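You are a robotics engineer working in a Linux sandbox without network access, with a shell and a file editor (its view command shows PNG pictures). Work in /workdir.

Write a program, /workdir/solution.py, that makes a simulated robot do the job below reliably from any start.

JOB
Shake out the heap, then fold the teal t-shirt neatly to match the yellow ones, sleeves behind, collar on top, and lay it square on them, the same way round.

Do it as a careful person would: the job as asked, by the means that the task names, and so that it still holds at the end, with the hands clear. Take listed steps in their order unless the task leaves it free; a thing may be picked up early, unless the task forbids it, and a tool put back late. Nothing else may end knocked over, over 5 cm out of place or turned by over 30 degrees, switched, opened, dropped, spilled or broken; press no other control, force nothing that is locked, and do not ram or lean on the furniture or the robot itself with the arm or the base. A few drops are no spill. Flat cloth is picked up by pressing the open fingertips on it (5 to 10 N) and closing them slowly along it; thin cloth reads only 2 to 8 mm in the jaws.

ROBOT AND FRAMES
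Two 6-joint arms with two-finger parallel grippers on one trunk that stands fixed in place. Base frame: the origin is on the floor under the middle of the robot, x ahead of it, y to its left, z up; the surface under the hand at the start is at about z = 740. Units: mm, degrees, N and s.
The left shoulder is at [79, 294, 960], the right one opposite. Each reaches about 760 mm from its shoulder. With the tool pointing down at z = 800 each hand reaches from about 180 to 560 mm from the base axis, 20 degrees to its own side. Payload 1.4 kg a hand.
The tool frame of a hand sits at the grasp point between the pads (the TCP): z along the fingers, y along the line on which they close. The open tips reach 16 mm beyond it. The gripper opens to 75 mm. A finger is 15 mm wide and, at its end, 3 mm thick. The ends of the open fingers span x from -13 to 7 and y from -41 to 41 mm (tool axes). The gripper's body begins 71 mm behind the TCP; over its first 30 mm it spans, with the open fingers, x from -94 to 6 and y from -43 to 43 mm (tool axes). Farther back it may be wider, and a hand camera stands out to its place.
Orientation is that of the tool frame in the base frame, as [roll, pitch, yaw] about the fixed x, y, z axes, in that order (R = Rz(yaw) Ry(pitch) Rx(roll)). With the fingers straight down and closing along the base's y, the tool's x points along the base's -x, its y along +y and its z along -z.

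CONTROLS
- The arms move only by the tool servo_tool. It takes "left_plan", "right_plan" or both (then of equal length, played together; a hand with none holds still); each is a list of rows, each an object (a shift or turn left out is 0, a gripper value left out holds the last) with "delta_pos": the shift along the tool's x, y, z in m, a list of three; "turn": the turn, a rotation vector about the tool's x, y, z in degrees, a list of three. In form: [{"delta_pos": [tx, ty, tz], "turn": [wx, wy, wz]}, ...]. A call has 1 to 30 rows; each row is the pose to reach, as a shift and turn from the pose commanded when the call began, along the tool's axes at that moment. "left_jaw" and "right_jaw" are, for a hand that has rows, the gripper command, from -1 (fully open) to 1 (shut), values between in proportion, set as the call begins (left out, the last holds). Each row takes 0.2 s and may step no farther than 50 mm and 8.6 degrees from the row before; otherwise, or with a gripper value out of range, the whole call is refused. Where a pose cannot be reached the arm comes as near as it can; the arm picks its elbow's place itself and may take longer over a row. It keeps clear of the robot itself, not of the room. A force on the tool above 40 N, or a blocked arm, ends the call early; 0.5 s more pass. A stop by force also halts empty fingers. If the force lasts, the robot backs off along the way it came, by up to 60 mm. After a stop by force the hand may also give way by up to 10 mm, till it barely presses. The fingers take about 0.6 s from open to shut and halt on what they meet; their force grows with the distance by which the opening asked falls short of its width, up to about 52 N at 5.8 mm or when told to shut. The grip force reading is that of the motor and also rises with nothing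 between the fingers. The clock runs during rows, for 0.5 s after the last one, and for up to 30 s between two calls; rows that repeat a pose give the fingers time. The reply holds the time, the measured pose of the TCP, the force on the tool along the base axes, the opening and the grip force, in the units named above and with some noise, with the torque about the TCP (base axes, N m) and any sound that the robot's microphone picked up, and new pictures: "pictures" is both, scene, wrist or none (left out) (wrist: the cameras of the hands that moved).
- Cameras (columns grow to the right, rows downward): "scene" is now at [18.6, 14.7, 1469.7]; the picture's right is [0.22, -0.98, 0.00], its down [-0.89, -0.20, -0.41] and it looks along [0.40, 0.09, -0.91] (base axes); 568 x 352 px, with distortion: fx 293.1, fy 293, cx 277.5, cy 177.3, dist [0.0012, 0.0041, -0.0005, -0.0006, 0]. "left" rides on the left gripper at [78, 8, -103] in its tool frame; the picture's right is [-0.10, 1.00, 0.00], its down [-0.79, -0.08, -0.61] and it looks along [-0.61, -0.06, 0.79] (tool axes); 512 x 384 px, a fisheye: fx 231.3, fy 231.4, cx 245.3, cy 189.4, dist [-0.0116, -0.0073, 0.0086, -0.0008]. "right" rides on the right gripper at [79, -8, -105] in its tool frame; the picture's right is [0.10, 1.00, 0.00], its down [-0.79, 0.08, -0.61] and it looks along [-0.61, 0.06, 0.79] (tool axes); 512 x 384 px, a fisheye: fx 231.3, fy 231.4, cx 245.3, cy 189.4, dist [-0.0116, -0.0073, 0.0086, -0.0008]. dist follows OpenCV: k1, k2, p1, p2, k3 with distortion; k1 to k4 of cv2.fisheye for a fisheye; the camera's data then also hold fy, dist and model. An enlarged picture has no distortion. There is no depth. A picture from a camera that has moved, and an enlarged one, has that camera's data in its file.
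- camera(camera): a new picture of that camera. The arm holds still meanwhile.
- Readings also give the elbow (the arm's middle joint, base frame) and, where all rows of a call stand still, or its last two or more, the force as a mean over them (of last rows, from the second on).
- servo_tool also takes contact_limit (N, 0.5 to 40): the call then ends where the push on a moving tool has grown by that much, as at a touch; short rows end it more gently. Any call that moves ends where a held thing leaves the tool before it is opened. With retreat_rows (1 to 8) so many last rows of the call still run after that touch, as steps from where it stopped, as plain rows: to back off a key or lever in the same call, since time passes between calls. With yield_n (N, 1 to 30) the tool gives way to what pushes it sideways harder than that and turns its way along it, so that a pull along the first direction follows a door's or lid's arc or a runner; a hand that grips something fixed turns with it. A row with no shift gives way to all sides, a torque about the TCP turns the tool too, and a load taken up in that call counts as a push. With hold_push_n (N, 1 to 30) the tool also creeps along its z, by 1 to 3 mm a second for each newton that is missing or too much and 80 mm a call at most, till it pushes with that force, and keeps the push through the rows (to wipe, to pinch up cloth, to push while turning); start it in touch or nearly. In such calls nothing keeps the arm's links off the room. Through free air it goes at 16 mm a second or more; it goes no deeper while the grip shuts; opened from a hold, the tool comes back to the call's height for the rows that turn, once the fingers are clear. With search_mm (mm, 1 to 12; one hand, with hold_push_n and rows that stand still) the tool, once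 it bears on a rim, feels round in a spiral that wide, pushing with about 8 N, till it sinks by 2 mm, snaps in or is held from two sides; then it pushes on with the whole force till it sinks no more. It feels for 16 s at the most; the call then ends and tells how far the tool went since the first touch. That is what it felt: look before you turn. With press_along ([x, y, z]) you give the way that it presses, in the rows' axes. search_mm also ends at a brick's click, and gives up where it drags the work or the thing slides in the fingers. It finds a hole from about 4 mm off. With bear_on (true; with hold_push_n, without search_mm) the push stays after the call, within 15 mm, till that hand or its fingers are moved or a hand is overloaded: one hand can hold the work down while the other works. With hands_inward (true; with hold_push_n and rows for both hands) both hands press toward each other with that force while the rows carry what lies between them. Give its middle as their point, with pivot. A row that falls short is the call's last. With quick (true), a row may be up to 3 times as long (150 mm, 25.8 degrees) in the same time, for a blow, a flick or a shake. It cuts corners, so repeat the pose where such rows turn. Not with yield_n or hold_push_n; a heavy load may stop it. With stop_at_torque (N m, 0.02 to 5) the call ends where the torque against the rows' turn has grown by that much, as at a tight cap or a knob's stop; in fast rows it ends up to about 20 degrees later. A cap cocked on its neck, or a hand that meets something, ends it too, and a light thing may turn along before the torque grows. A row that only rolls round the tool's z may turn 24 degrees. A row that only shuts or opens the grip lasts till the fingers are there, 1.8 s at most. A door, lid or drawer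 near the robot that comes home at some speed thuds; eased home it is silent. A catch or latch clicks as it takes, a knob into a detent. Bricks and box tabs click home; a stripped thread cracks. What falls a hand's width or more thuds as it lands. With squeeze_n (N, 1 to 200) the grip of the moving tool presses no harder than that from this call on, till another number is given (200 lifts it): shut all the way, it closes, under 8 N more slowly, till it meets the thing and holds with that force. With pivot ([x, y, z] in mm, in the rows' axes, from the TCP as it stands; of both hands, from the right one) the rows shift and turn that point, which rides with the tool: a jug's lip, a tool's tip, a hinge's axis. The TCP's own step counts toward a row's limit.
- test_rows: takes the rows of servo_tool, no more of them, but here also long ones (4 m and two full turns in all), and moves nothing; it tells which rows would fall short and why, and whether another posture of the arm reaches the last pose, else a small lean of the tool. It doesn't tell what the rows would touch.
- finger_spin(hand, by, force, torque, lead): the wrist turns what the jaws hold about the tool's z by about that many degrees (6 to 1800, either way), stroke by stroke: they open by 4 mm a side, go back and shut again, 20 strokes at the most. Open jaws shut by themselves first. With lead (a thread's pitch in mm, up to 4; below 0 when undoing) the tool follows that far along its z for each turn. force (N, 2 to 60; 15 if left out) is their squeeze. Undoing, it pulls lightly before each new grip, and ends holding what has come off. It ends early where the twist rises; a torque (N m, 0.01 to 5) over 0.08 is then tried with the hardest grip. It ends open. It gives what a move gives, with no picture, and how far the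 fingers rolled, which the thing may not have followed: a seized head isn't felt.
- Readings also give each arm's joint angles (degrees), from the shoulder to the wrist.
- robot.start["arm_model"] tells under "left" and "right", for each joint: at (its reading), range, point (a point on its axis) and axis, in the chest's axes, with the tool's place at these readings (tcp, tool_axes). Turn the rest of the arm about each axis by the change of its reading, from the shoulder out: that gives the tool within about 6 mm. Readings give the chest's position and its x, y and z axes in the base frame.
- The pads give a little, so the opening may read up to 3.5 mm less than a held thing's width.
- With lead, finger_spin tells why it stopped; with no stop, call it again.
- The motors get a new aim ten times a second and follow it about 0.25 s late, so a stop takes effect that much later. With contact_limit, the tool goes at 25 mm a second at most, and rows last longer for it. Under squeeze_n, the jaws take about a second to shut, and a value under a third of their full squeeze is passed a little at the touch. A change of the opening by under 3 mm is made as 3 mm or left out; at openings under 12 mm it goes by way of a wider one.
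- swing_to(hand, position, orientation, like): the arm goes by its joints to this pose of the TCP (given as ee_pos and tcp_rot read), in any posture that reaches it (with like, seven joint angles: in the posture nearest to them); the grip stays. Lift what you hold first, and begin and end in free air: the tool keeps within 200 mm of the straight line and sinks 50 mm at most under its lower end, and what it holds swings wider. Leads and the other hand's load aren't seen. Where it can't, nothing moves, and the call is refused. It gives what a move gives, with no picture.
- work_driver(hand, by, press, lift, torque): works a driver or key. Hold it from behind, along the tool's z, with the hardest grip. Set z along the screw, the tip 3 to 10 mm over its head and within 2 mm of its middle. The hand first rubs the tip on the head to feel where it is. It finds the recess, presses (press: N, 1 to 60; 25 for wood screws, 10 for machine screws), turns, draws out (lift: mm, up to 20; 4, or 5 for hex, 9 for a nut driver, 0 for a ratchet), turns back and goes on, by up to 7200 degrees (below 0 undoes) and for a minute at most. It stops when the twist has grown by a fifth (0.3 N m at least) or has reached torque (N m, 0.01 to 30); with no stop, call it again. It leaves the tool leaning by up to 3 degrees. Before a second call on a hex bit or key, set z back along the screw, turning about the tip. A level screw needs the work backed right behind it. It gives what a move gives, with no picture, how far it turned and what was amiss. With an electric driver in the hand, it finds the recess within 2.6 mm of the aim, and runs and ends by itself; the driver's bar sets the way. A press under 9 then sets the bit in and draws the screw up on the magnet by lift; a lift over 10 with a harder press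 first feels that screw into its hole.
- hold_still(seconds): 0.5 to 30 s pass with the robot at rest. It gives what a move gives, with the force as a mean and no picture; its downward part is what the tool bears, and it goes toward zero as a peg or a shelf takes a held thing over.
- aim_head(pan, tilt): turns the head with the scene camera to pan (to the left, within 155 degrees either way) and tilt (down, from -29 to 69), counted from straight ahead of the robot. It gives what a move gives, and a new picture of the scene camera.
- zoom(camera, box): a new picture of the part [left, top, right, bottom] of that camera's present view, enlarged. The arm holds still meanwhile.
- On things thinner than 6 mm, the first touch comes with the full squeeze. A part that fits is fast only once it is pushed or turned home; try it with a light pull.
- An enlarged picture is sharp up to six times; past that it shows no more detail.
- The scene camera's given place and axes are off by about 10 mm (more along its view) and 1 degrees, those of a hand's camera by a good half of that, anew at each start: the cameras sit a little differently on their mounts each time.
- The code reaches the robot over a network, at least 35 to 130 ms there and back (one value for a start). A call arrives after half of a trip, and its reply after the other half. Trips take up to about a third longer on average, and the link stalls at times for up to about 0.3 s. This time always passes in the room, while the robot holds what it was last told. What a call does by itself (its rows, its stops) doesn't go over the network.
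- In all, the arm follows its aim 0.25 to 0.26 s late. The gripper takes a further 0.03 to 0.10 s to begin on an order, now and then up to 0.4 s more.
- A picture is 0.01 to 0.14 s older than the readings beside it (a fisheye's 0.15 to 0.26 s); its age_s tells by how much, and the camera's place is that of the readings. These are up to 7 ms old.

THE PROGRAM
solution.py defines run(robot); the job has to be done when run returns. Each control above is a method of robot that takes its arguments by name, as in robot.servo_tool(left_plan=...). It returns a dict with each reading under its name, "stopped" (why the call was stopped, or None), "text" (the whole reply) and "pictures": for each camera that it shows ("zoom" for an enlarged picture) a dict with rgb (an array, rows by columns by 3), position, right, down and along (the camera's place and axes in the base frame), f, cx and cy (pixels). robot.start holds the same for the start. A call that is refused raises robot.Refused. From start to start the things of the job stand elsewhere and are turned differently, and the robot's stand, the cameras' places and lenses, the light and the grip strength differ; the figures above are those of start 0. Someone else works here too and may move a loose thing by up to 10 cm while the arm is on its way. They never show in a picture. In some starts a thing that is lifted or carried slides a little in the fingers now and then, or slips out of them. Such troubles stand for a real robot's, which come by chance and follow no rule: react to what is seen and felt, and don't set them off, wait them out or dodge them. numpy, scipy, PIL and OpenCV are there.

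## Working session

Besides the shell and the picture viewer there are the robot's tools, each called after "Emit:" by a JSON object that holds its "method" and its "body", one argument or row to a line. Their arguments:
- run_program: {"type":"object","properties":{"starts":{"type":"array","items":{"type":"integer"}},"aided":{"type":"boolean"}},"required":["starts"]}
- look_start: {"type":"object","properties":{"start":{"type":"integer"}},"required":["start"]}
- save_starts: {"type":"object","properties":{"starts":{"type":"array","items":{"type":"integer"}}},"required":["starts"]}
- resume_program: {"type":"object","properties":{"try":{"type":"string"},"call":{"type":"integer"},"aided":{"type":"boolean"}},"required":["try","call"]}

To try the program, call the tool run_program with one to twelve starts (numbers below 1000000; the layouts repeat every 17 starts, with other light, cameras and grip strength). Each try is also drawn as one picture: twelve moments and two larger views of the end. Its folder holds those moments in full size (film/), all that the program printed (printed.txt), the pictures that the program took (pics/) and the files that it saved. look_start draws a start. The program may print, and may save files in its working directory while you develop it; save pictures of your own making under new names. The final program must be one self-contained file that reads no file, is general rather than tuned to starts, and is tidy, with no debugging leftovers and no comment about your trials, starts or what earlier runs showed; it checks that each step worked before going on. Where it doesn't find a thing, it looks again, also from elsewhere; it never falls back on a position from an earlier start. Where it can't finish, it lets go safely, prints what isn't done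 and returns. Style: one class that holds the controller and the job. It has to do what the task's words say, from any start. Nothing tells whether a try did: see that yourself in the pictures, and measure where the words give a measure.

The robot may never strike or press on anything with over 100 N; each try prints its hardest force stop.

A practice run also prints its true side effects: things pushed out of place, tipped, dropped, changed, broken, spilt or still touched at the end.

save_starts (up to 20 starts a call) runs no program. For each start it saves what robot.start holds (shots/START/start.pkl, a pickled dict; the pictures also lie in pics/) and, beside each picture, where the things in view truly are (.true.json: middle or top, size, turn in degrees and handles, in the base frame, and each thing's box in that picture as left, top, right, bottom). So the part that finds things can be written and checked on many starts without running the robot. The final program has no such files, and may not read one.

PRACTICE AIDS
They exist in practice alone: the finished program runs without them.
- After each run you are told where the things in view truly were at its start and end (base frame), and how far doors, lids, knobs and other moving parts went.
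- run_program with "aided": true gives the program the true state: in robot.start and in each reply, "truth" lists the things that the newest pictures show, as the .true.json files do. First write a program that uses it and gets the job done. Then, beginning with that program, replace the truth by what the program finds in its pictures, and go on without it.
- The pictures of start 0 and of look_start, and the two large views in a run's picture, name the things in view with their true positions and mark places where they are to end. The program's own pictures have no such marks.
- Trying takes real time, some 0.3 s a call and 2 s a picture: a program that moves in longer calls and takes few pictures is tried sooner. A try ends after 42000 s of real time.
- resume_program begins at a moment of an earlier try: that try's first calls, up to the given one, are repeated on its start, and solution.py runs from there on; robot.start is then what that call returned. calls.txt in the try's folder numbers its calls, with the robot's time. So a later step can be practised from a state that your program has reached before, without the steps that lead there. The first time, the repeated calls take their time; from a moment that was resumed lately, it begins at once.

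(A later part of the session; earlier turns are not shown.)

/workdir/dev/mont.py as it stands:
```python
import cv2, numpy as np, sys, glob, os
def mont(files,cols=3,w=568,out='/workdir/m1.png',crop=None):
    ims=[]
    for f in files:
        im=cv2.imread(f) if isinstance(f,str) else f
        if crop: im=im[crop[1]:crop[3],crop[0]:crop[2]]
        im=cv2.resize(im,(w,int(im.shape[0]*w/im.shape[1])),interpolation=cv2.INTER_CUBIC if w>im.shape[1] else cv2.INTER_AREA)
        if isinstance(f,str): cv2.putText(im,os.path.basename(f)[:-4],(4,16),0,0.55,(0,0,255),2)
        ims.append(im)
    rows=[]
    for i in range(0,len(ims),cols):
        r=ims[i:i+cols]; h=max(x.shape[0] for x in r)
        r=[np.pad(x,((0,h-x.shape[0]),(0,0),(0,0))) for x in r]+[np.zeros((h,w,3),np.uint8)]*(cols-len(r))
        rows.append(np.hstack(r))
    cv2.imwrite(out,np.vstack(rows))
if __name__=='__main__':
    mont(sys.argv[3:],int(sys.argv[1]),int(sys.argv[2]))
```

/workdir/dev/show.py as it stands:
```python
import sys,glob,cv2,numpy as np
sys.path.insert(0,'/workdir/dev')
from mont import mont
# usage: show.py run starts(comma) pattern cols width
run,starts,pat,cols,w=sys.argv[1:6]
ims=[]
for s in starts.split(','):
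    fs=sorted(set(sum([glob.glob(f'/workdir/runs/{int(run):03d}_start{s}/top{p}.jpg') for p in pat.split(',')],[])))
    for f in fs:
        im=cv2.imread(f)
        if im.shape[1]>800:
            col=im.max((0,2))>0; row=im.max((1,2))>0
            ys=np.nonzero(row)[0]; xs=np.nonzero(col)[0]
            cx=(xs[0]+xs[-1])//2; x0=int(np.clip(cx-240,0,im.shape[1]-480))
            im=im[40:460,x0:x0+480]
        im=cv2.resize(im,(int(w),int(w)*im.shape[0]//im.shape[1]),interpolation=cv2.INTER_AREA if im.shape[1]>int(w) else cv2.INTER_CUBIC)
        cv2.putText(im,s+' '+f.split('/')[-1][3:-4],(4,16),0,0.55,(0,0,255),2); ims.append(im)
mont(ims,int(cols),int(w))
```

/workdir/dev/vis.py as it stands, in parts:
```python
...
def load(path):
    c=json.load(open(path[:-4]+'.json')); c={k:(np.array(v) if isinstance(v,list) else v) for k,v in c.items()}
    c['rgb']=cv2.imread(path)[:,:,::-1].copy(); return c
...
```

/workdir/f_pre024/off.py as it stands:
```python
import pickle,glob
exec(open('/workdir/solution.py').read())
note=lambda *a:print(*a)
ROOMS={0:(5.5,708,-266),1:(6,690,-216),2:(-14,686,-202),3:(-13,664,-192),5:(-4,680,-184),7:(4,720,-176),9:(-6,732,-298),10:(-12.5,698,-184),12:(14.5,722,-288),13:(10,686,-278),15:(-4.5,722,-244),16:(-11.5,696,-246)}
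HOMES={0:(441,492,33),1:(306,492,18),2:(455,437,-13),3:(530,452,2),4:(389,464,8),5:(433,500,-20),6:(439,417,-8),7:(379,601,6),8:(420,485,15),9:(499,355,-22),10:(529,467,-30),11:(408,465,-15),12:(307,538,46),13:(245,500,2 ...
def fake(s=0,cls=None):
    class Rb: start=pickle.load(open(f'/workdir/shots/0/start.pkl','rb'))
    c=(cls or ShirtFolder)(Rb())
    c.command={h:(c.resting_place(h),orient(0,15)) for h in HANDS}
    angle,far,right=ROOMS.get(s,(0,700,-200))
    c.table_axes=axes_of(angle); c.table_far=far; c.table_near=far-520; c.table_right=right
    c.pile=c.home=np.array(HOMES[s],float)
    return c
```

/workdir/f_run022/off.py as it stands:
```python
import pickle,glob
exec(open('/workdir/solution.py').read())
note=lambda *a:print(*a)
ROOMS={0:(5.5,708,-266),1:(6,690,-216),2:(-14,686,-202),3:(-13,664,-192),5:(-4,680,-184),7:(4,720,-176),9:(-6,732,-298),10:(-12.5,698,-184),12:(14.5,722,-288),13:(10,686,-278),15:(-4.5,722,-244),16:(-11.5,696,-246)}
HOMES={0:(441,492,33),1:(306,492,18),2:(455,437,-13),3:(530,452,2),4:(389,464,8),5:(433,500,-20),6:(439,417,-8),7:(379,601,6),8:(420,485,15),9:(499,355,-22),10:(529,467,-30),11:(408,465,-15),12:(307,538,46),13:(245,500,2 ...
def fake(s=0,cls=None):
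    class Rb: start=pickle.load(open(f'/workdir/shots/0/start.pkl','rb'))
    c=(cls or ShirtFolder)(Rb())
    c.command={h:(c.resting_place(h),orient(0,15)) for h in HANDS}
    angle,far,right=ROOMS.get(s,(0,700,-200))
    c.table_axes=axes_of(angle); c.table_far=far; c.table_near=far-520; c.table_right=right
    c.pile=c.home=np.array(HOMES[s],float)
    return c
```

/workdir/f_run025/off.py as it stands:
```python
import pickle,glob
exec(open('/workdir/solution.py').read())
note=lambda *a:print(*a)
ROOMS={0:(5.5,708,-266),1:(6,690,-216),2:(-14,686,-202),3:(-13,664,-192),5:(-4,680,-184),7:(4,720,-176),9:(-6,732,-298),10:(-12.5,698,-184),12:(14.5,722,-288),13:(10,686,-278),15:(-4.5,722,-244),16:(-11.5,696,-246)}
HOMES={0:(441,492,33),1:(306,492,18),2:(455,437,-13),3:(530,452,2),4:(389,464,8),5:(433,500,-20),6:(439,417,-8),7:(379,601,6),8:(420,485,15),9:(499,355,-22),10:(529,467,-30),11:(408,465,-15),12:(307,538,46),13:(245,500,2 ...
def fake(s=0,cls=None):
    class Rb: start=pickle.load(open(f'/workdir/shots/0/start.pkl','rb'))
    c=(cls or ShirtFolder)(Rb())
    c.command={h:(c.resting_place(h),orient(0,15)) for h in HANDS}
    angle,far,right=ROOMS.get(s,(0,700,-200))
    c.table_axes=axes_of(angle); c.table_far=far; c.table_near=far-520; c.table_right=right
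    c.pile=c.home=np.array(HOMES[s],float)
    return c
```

View /workdir/m1.png

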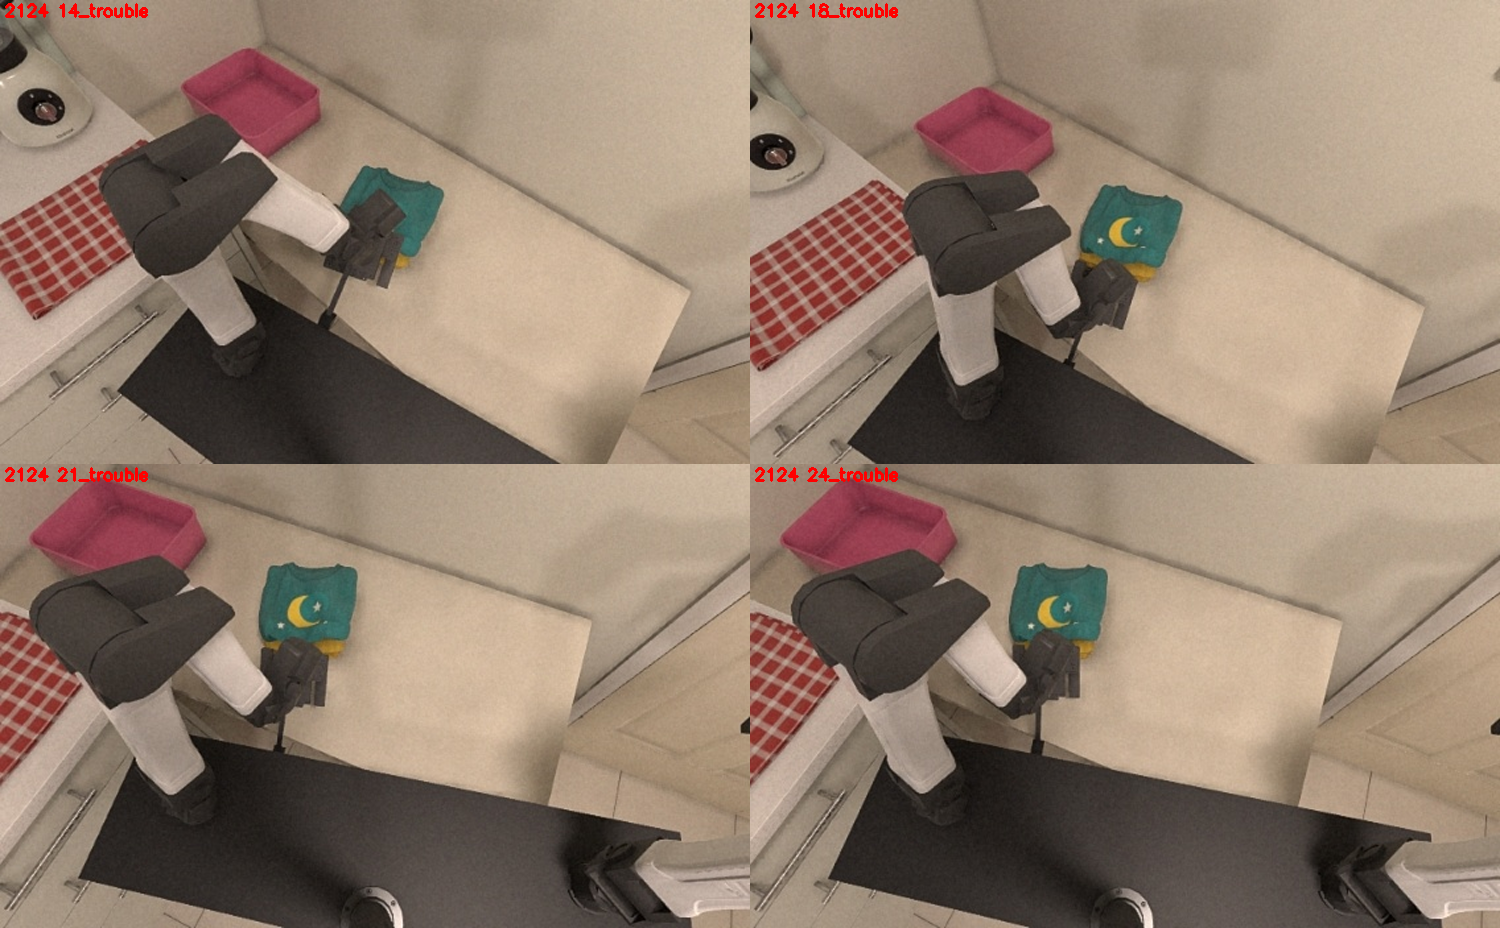

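```bash
cd /workdir; for f in runs/02[346]_*/log.txt; do grep -E "^  push|^STACK" $f | sed -e 's/home .*\] \[(/ [(/' | cut -c1-150 | sed "s#^#$(echo $f | cut -c6-18) #" | grep -A1 -E "push \[ *(0|180)\."; done | grep -v '^--' | cut -c1-150; cd f; cat o16.py; python3 o16.py
```

```text
023_start2053   push [180. 180. 110.   0.] cost 101 opening 75 7/10/0
023_start2053   push [180. 180. 110.   0.] cost 101 opening 75 7/10/0
024_start2060   push [  0.   0.  80. -13.] cost 64 opening 0 -88/-5/40
024_start2060 STACK [523.6 248.4  -6.1] expected [519.6 253.8  -7.3]  [([523.0, 249.0], -6.0), ([530.0, 258.0], -7.0)]
024_start2066   push [  0.   0.  35. -12.] cost 79 opening 0 -73/-20/40
024_start2066 STACK [492.5 277.4  -4.7] expected [472.5 270.4  -8.8]  [([490.0, 282.0], -7.0), ([495.0, 284.0], -9.0)]
024_start2067   push [ 0.  0. 35. -6.] cost 63 opening 0 -84/-5/40
024_start2067 STACK [464.5 254.9   5.1] expected [475.2 256.9   2.8]  [([464.0, 256.0], 5.0), ([475.0, 265.0], 2.0)]
024_start2072   push [  0.   0.  80. -13.] cost 64 opening 0 -78/-5/40
024_start2072 STACK [516.8 266.4  -7.7] expected [520.7 268.7  -6.7]  [([516.0, 266.0], -8.0), ([527.0, 266.0], -10.0)]
026_start2077   push [  0.   0.  65. -11.] cost 56 opening 75 1/40/0
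026_start2077 STACK [506.6 264.6  -0.7] expected [509.  263.4  -4.1]  [([508.0, 265.0], 0.0), ([509.0, 275.0], -1.0)]
026_start2077   push [  0.   0.  65. -11.] cost 56 opening 75 0/40/0
026_start2077 STACK [508.3 263.2  -4.2] expected [510.2 264.8  -5.1]  [([509.0, 265.0], -4.0), ([507.0, 272.0], -2.0)]
026_start2084   push [ 0.  0. 35. -8.] cost 63 opening 0 -74/-5/40
026_start2084 STACK [460.  252.    4.2] expected [472.9 255.4   2. ]  [([459.0, 253.0], 4.0), ([471.0, 262.0], 2.0)]
026_start2087   push [180.  -7.  12.  -2.] cost 17 opening 75 20/-10/0
026_start2087 STACK [272.9 499.7  20.9] expected [275.4 502.6  20. ]  [([274.0, 499.0], 22.0), ([283.0, 509.0], 22.0)]
026_start2090   push [  0.   5. 108.   2.] cost 32 opening 75 7/45/0
026_start2090   push [  0.   5. 108.   2.] cost 32 opening 75 7/45/0
026_start2090   push [  0.   5. 108.   2.] cost 32 opening 75 7/45/0
026_start2107   push [  0.   7. 110.   2.] cost 43 opening 75 7/40/0
026_start2107 STACK [551.3 261.5   6.3] expected [562.2 276.8   8.6]  [([552.0, 262.0], 6.0), ([552.0, 269.0], 5.0)]
026_start2124   push [ 0.  6. 99.  2.] cost 28 opening 75 8/45/0
026_start2124 STACK [470.8 252.8   7.5] expected [470.9 252.9   7.6]  [([470.0, 253.0], 8.0), ([481.0, 260.0], 5.0)]
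026_start2124   push [ 0.  6. 99.  2.] cost 20 opening 75 8/45/0
026_start2124 STACK [514.6 257.    9.4] expected [566.4 277.2   9.7]  [([515.0, 258.0], 10.0), ([519.0, 262.0], 7.0)]
026_start2124   push [ 0.  7. 55.  0.] cost 6 opening 75 9/45/0
026_start2124 STACK [514.8 257.1   9.4] expected [514.6 257.    9.4]  [([515.0, 258.0], 10.0), ([519.0, 262.0], 7.0)]
026_start2124   push [ 0.  7. 55.  0.] cost 6 opening 75 9/45/0
026_start2124 STACK [514.8 257.2   9.4] expected [514.8 257.1   9.4]  [([515.0, 258.0], 10.0), ([519.0, 262.0], 7.0)]
026_start2124   push [ 0.  7. 55.  0.] cost 6 opening 75 9/45/0
026_start2124 STACK [514.7 257.1   9.3] expected [514.8 257.2   9.4]  [([515.0, 258.0], 10.0), ([519.0, 262.0], 7.0)]
026_start2124   push [ 0.  7. 55.  0.] cost 6 opening 75 9/45/0
026_start2124 STACK [556.3 267.3   6.9] expected [567.7 272.6   9.3]  [([556.0, 267.0], 7.0), ([555.0, 272.0], 6.0)]
exec(open('off.py').read())
import time
for s in HOMES:
    c=fake(s); c.pile=np.array([450.,258,7]); out=[]
    t=time.time()
    for k in range(7):
        if c.undone(c.pile)<22: break
        push,left=c.best_push(c.pile)
        if left>c.undone(c.pile): break
        if push[2]>200: push=push*[1,1,.6,.6]
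        cost,poses,op=c.plan_push(push)
        out.append('%s c%d/%d %s'%(push.round().astype(int),cost,op,ang(poses[5][1]))); c.pile=pushed(c.pile,push)
    print(s,HOMES[s],'cr',cramped(c.home).round(),*out,c.pile.round(),round(time.time()-t))
0 (441, 492, 33) cr 0.0 [ 0  0 50 -6] c52/75 4/40/0 [ 90  -3 143  19] c19/75 -85/-10/0 [90 -3 97 13] c11/75 -65/-15/0 [441. 492.  33.] 3
1 (306, 492, 18) cr 0.0 [ 90   0 140  38] c16/75 -75/-10/0 [ 90   5 136 -27] c5/75 -51/-15/0 [306. 492.  19.] 1
2 (455, 437, -13) cr 0.0 [ 90   1 179 -20] c12/75 -86/-15/0 [455. 437. -13.] 1
3 (530, 452, 2) cr 0.0 [  0   0  65 -14] c56/75 0/40/0 [ 90  -1 195   9] c16/75 -96/-15/0 [530. 452.   1.] 2
4 (389, 464, 8) cr 0.0 [ 90   7 129   3] c12/75 -82/-15/0 [90  7 86 -2] c11/75 -81/-15/0 [392. 465.   8.] 2
5 (433, 500, -20) cr 0.0 [ 90   0 110   6] c11/75 -81/-15/0 [ 90   2 134 -32] c25/75 -85/-15/0 [433. 500. -19.] 2
6 (439, 417, -8) cr 0.0 [ 90   4 159 -14] c12/75 -86/-15/0 [439. 417.  -7.] 1
7 (379, 601, 6) cr 0.0 [ 90   5 210   0] c12/75 -83/-15/0 [ 90   5 140   0] c11/75 -83/-15/0 [379. 601.   7.] 1
8 (420, 485, 15) cr 0.0 [ 90  -2 137   3] c11/75 -82/-15/0 [90 -3 92  4] c11/75 -79/-15/0 [420. 485.  14.] 2
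9 (499, 355, -22) cr 0.0 [ 0  0 35 -6] c57/75 4/40/0 [ 90   2  96 -23] c15/75 -96/-15/0 [499. 355. -22.] 2
10 (529, 467, -30) cr 0.0 [ 90  -7 134 -24] c13/75 -89/-15/0 [ 90  -7  93 -14] c12/75 69/45/0 [525. 469. -31.] 2
11 (408, 465, -15) cr 0.0 [90  0 95 16] c12/75 -78/-15/0 [ 90   4 117 -36] c10/75 -76/-15/0 [408. 465. -13.] 2
12 (307, 538, 46) cr 0.0 [ 90  -1 189  25] c11/75 -79/-15/0 [ 90   0 131  14] c7/75 -55/-15/0 [307. 538.  46.] 2
13 (245, 500, 20) cr 29.0 [ 90   0 125  41] c26/75 -73/-10/0 [ 90   4 185 -24] c5/75 -46/-15/0 [273. 510.  24.] 2
14 (429, 460, 35) cr 0.0 [ 90   0  80 -13] c12/75 -87/-15/0 [ 90  -5 124  41] c16/75 -86/-15/0 [429. 460.  35.] 2
15 (525, 418, 1) cr 0.0 [  0   0  65 -11] c55/75 2/40/0 [ 90  -2 158   3] c16/75 -93/-15/0 [525. 418.  -0.] 2
16 (566, 278, 9) cr 0.0 [  0   1 118   3] c45/75 8/40/0 [566. 278.  10.] 1
```

```bash
cd /workdir; python3 dev/show.py 026 2081,2084 '*draw_out,*stretch_out,*open_out,*change_hands' 6 330; for s in 2077 2078 2081 2084 2090 2107 2124; do echo $s $(grep -E "^OP|LETGO" runs/026_start$s/log.txt | awk '{print $2}' | cut -c1-7); done
```

```text
2077 halve lay_on_ draw_ou stretch draw_ou stretch draw_ou stretch open_ou halve lay_on_
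2078 halve lay_on_ draw_ou stretch draw_ou stretch draw_ou stretch draw_ou stretch open_ou change_ open_ou open_ou halve lay_on_
2081 halve lay_on_ draw_ou stretch draw_ou stretch open_ou stretch open_ou stretch open_ou change_ open_ou open_ou open_ou stretch
2084 halve lay_on_ draw_ou stretch draw_ou stretch draw_ou stretch draw_ou stretch draw_ou stretch draw_ou stretch draw_ou stretch
2090 draw_ou stretch open_ou change_ open_ou halve lay_on_
2107 draw_ou stretch open_ou change_ open_ou halve lay_on_
2124 draw_ou stretch open_ou change_ open_ou open_ou halve lay_on_
```

View /workdir/m1.png

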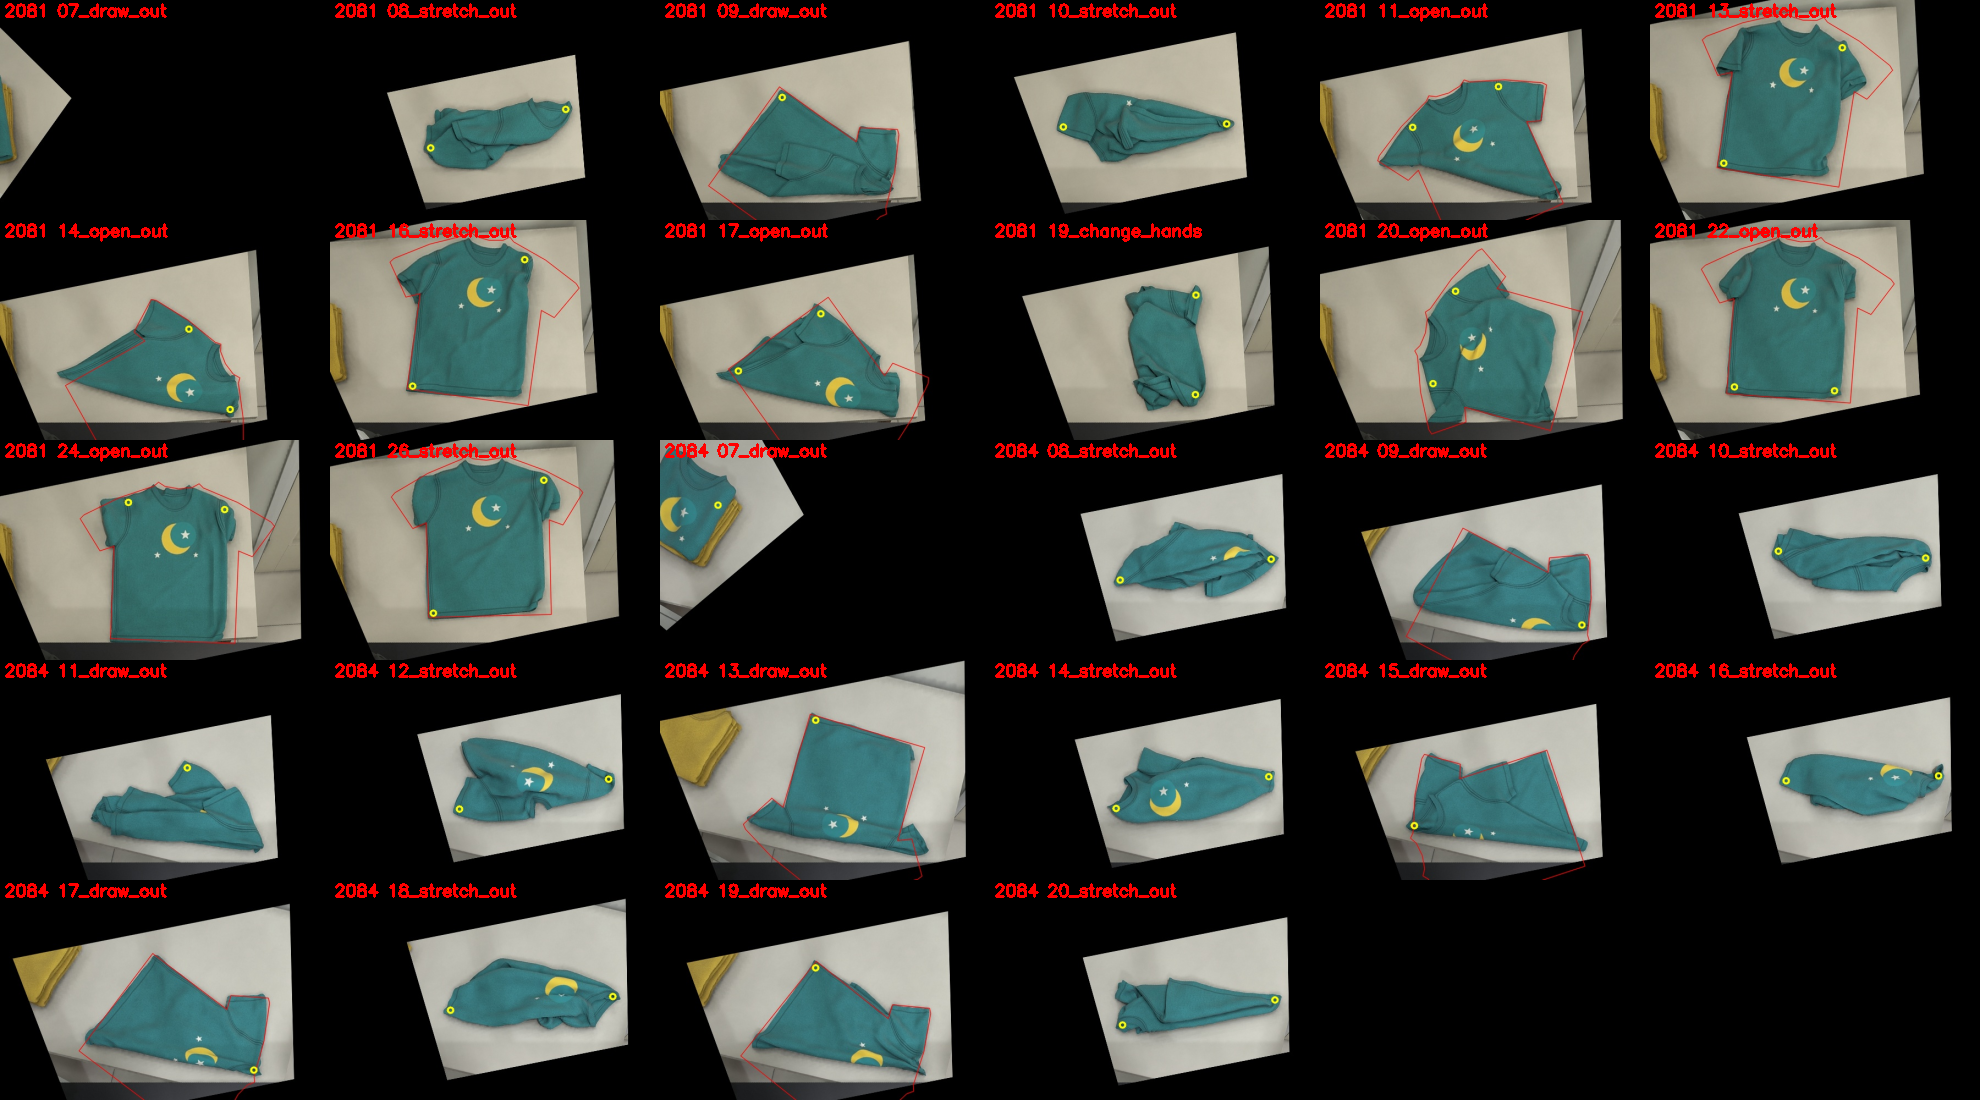

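```bash
cd /workdir; grep -h -B3 "OP lay_on_pile" runs/02[56]_*/log.txt | grep FIT | sed -e 's/.*gaps//' | tr '\n' ';'; echo; grep -E "^SEE|FIT|^OP" runs/026_start2081/log.txt | cut -c1-120 | sed -n '18,60p'; python3 - <<'EOF'
import json,glob
for f in glob.glob('/workdir/shots/0/pics/*scene*.true.json'):
    d=json.load(open(f)); 
    for t in (d if isinstance(d,list) else d.get('things',d)):
        if 'shirt' in str(t): print(t)
EOF
```

```text
 7.0 33.0 [217.9 224.8] [0, 35, 19, 34, 13, 11]; 4.6 15.0 [215.4 218.9] [0, 35, 22, 32, 3, 4]; 9.6 36.0 [219.2 227.8] [0, 35, 22, 27, 13, 8]; 7.4 22.0 [221.2 214.8] [0, 35, 19, 29, 6, 7]; 9.5 27.0 [229.3 225. ] [0, 35, 21, 32, 12, 12]; 6.4 25.0 [227.1 217.1] [0, 35, 20, 30, 10, 7]; 9.9 38.0 [228.9 226.8] [0, 35, 20, 31, 16, 11]; 4.6 18.0 [216.  216.9] [0, 35, 20, 34, 6, 6]; 5.4 7.0 [220.5 218.3] [0, 35, 21, 28, 2, 4]; 7.4 23.0 [226.7 214.1] [0, 35, 20, 31, 9, 7]; 7.0 19.0 [207.6 207.4] [0, 35, 21, 32, 7, 5]; 5.8 11.0 [215.5 216.9] [0, 35, 19, 29, 4, 4]; 8.6 27.0 [211.9 222.9] [0, 35, 22, 27, 11, 7]; 7.4 18.0 [223.5 217.4] [0, 35, 21, 30, 8, 8]; 7.7 15.0 [220.3 210.1] [0, 35, 21, 29, 3, 8]; 8.0 24.0 [228.3 216.2] [0, 35, 15, 31, 9, 9]; 6.3 7.0 [213.9 215.6] [0, 35, 15, 26, 8, 2]; 4.2 19.0 [210.8 214.7] [0, 35, 15, 33, 4, 5]; 5.4 13.0 [219.4 218.2] [0, 35, 18, 26, 4, 4]; 4.4 8.0 [210.7 210.6] [0, 35, 19, 31, 3, 5]; 7.3 21.0 [219.  221.7] [0, 35, 18, 29, 8, 7]; 5.4 10.0 [215.7 211.8] [2, 35, 20, 26, 5, 2]; 5.8 19.0 [213.9 212.9] [0, 35, 20, 27, 6, 4]; 7.6 22.0 [221.5 227.9] [0, 35, 24, 31, 9, 5]; 4.6 8.0 [216.6 209.6] [0, 35, 21, 26, 2, 2]; 7.6 14.0 [221.3 216.6] [2, 35, 22, 31, 5, 5];
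OP stretch_out {'left': array([340.8, 270.6, 740. ]), 'right': array([446., -98., 740.])} {'left': '-54/5/0', 'right': '
SEE 12 share 0.57 t=279 real=3532 [(0.61, 770.0, [[297, 378], [493, 212], [376, -97], [352, 191]])]
  FIT [ 249.8  145.  -125.6   -2.1   -0.3] outline gaps 35.0 22.0 [] [5, 23, 2, 0, 4, 0]
OP draw_out {'left': array([478.6, 211.9, 740. ])} {'left': '-110/0/0'}
SEE 13 share 0.35 t=318 real=4078 [(0.37, 802.0, [[441, 174], [396, -99], [402, 165], [401, 362]])]
OP stretch_out {'left': array([398. , 345.2, 740. ]), 'right': array([ 406.2, -100.2,  740. ])} {'left': '-79/0/0', 'rig
SEE 14 share 0.62 t=352 real=4514 [(0.66, 771.0, [[417, 42], [212, -98], [514, -54], [303, 382]])]
  FIT [305.9 111.2  24.2  -6.9  -2.8] print gaps 27.1 15.0 [] [0, 3, 19, 2, 7, 2]
OP open_out {'left': array([397. , 292.5, 740. ]), 'right': array([508. ,  58.5, 740. ])} {'left': '-75/5/0', 'right': '
SEE 15 share 0.82 t=392 real=4837 [(0.85, 778.0, [[286, 344], [280, 66], [528, -43], [551, 297]])]
  FIT [473.5 162.3  -9.1   0.4   1.1] print gaps 18.8 5.0 [] [3, 31, 4, 28, 18, 29]
OP stretch_out {'left': array([299.2, 344.1, 740. ]), 'right': array([614. ,  20.7, 740. ])} {'left': '-56/0/0', 'right'
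SEE 16 share 0.52 t=429 real=5169 [(0.56, 768.0, [[312, 375], [443, 145], [257, -96], [522, 123]])]
  FIT [251.5 110.3 -60.8  -5.3  -3.1] print gaps 43.7 43.0 [] [25, 0, 35, 0, 1, 8]
OP open_out {'left': array([446.5,  30. , 740. ]), 'right': array([227.5, -82.5, 740. ])} {'left': '-113/5/0', 'right': 
SEE 17 share 0.81 t=468 real=5594 [(0.84, 779.0, [[278, 316], [274, 33], [607, 44], [592, 356]])]
  FIT [473.5 140.4  -7.9  -0.2   0.1] print gaps 17.5 13.0 [] [4, 23, 3, 30, 20, 23]
OP stretch_out {'left': array([291.1, 319.8, 740. ]), 'right': array([636. ,  14.3, 740. ])} {'left': '-42/0/0', 'right'
SEE 18 share 0.50 t=506 real=5938 [(0.56, 766.0, [[312, 379], [474, 154], [313, -106], [512, 114]])]
  FIT [ 260.5   96.5 -144.3    0.4    0.7] outline gaps 54.7 34.0 [] [14, 6, 10, 16, 13, 0]
OP open_out {'left': array([332.5, 331.5, 740. ]), 'right': array([488.5, 106.5, 740. ])} {'left': '-65/5/0', 'right': '
SEE 19 share 0.37 t=548 real=6312 [(0.39, 802.0, [[258, -3], [255, 120], [401, 24], [557, -25]])]
OP change_hands {'left': array([539.5, -16.5, 740. ]), 'right': array([268., -15., 740.])} {'left': '-40/25/0', 'right':
SEE 20 share 0.74 t=587 real=6836 [(0.78, 769.0, [[215, -90], [430, -28], [615, 96], [193, 250]])]
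  FIT [383.8  63.8  74.8  -7.7   0.7] print gaps 23.2 11.0 [] [4, 35, 2, 21, 19, 14]
OP open_out {'left': array([298., 237., 740.]), 'right': array([550. , 175.5, 740. ])} {'left': '46/5/0', 'right': '36/5
SEE 21 share 0.82 t=629 real=7207 [(0.86, 775.0, [[269, 319], [267, 35], [546, 0], [559, 354]])]
  FIT [469.9 151.2  -4.4  -1.1   1.5] print gaps 16.8 4.0 [] [3, 22, 4, 30, 19, 25]
OP open_out {'left': array([289., 315., 740.]), 'right': array([278.5,  42. , 740. ])} {'left': '-72/5/0', 'right': '-52
SEE 22 share 0.84 t=668 real=7586 [(0.87, 784.0, [[195, 230], [208, -54], [485, -71], [520, 250]])]
  FIT [402.4  66.1  -2.2  -4.    2. ] print gaps 16.2 15.0 [] [3, 12, 4, 28, 5, 19]
OP open_out {'left': array([574., 195., 740.]), 'right': array([554.5, -67.5, 740. ])} {'left': '-64/15/0', 'right': '-8
SEE 23 share 0.86 t=706 real=8006 [(0.9, 772.0, [[256, 265], [291, -12], [572, -67], [577, 287]])]
  FIT [475.4 113.9   1.4  -1.8   0.5] print gaps 12.4 6.0 [] [5, 21, 3, 17, 10, 12]
OP stretch_out {'left': array([272. , 263.2, 740. ]), 'right': array([634.6, -38.1, 740. ])} {'left': '-50/0/0', 'right'
SEE 24 share 0.43 t=746 real=8617 [(0.59, 777.0, [[310, 384], [430, 140], [231, -39], [527, 145]])]
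{'name': 'teal t-shirt', 'centre': [461.0, 77.0, 742.0], 'corners': [[239.0, -102.0, 742.0], [589.0, -169.0, 743.0], [561.0, 335.0, 743.0], [220.0, 230.0, 742.0]], 'top_z': 748.0, 'own_corners': [[220.0, 230.0, 742.0], [239.0, -102.0, 742.0], [589.0, -169.0, 743.0], [561.0, 335.0, 743.0]], 'lies_open': 1.0, 'neck': [663.0, 88.0, 742.0], 'box': [203, 88, 342, 239]}
{'name': 'folded yellow t-shirt', 'centre': [441.0, 492.0, 771.0], 'size': [189.0, 229.0, 21.0], 'yaw': -57.0, 'tilt': 0, 'foot_top_z': [761.0, 782.0], 'box': [103, 87, 176, 158]}
{'name': 'folded yellow t-shirt', 'centre': [448.0, 497.0, 750.0], 'size': [189.0, 229.0, 21.0], 'yaw': -60.0, 'tilt': 0, 'foot_top_z': [738.0, 762.0], 'box': [109, 142, 175, 159]}
```

```bash
cd /workdir; cut -c1-300 dev/x_ids.py; grep -h -B4 "OP lay_on_pile" runs/026_*/log.txt | grep -o "share [0-9.]*" | tr '\n' ' '; for k in 0 1 2 3 4 5 6 7 8 9 10 11; do echo -n "$((3072+17*k)) "; done; echo $((3072%17))
```

```text
IDS={0: [258.0, 216.6, 1083.4, 190.0, -51.7, 1091.5], 10: [260.3, 209.6, 1055.7, 231.4, -129.9, 1055.1], 13: [279.9, 287.0, 1055.9, 191.4, -26.3, 1057.6], 14: [223.9, 149.3, 1098.2, 180.2, -93.0, 1111.1], 16: [180.5, 95.3, 1117.1, 213.8, -167.7, 1092.3], 3: [275.1, 182.3, 1056.2, 229.8, -132.0, 1055
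def start_id(robot):
    q=np.r_[robot.start["pictures"]["left"]["position"],robot.start["pictures"]["right"]["position"]]
    return min(IDS,key=lambda s:np.abs(q-IDS[s]).sum())
share 0.51 share 0.50 share 0.48 share 0.50 share 0.49 share 0.50 share 0.49 share 0.49 share 0.50 share 0.50 share 0.51 share 0.48 share 0.49 share 0.47 3072 3089 3106 3123 3140 3157 3174 3191 3208 3225 3242 3259 12
```

Emit:
{"method": "save_starts", "body": {
  "starts": [3072,3089,3106,3123,3140,3157,3174,3191,3208,3225,3242,3259]
}}

```text
shots/3072: start.pkl, pics/000_scene.true.json, pics/000_right.true.json, pics/000_left.true.json
shots/3089: start.pkl, pics/000_scene.true.json, pics/000_right.true.json, pics/000_left.true.json
shots/3106: start.pkl, pics/000_scene.true.json, pics/000_right.true.json, pics/000_left.true.json
shots/3123: start.pkl, pics/000_scene.true.json, pics/000_right.true.json, pics/000_left.true.json
shots/3140: start.pkl, pics/000_scene.true.json, pics/000_right.true.json, pics/000_left.true.json
shots/3157: start.pkl, pics/000_scene.true.json, pics/000_right.true.json, pics/000_left.true.json
shots/3174: start.pkl, pics/000_scene.true.json, pics/000_right.true.json, pics/000_left.true.json
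shots/3191: start.pkl, pics/000_scene.true.json, pics/000_right.true.json, pics/000_left.true.json
shots/3208: start.pkl, pics/000_scene.true.json, pics/000_right.true.json, pics/000_left.true.json
shots/3225: start.pkl, pics/000_scene.true.json, pics/000_right.true.json, pics/000_left.true.json
shots/3242: start.pkl, pics/000_scene.true.json, pics/000_right.true.json, pics/000_left.true.json
shots/3259: start.pkl, pics/000_scene.true.json, pics/000_right.true.json, pics/000_left.true.json
```

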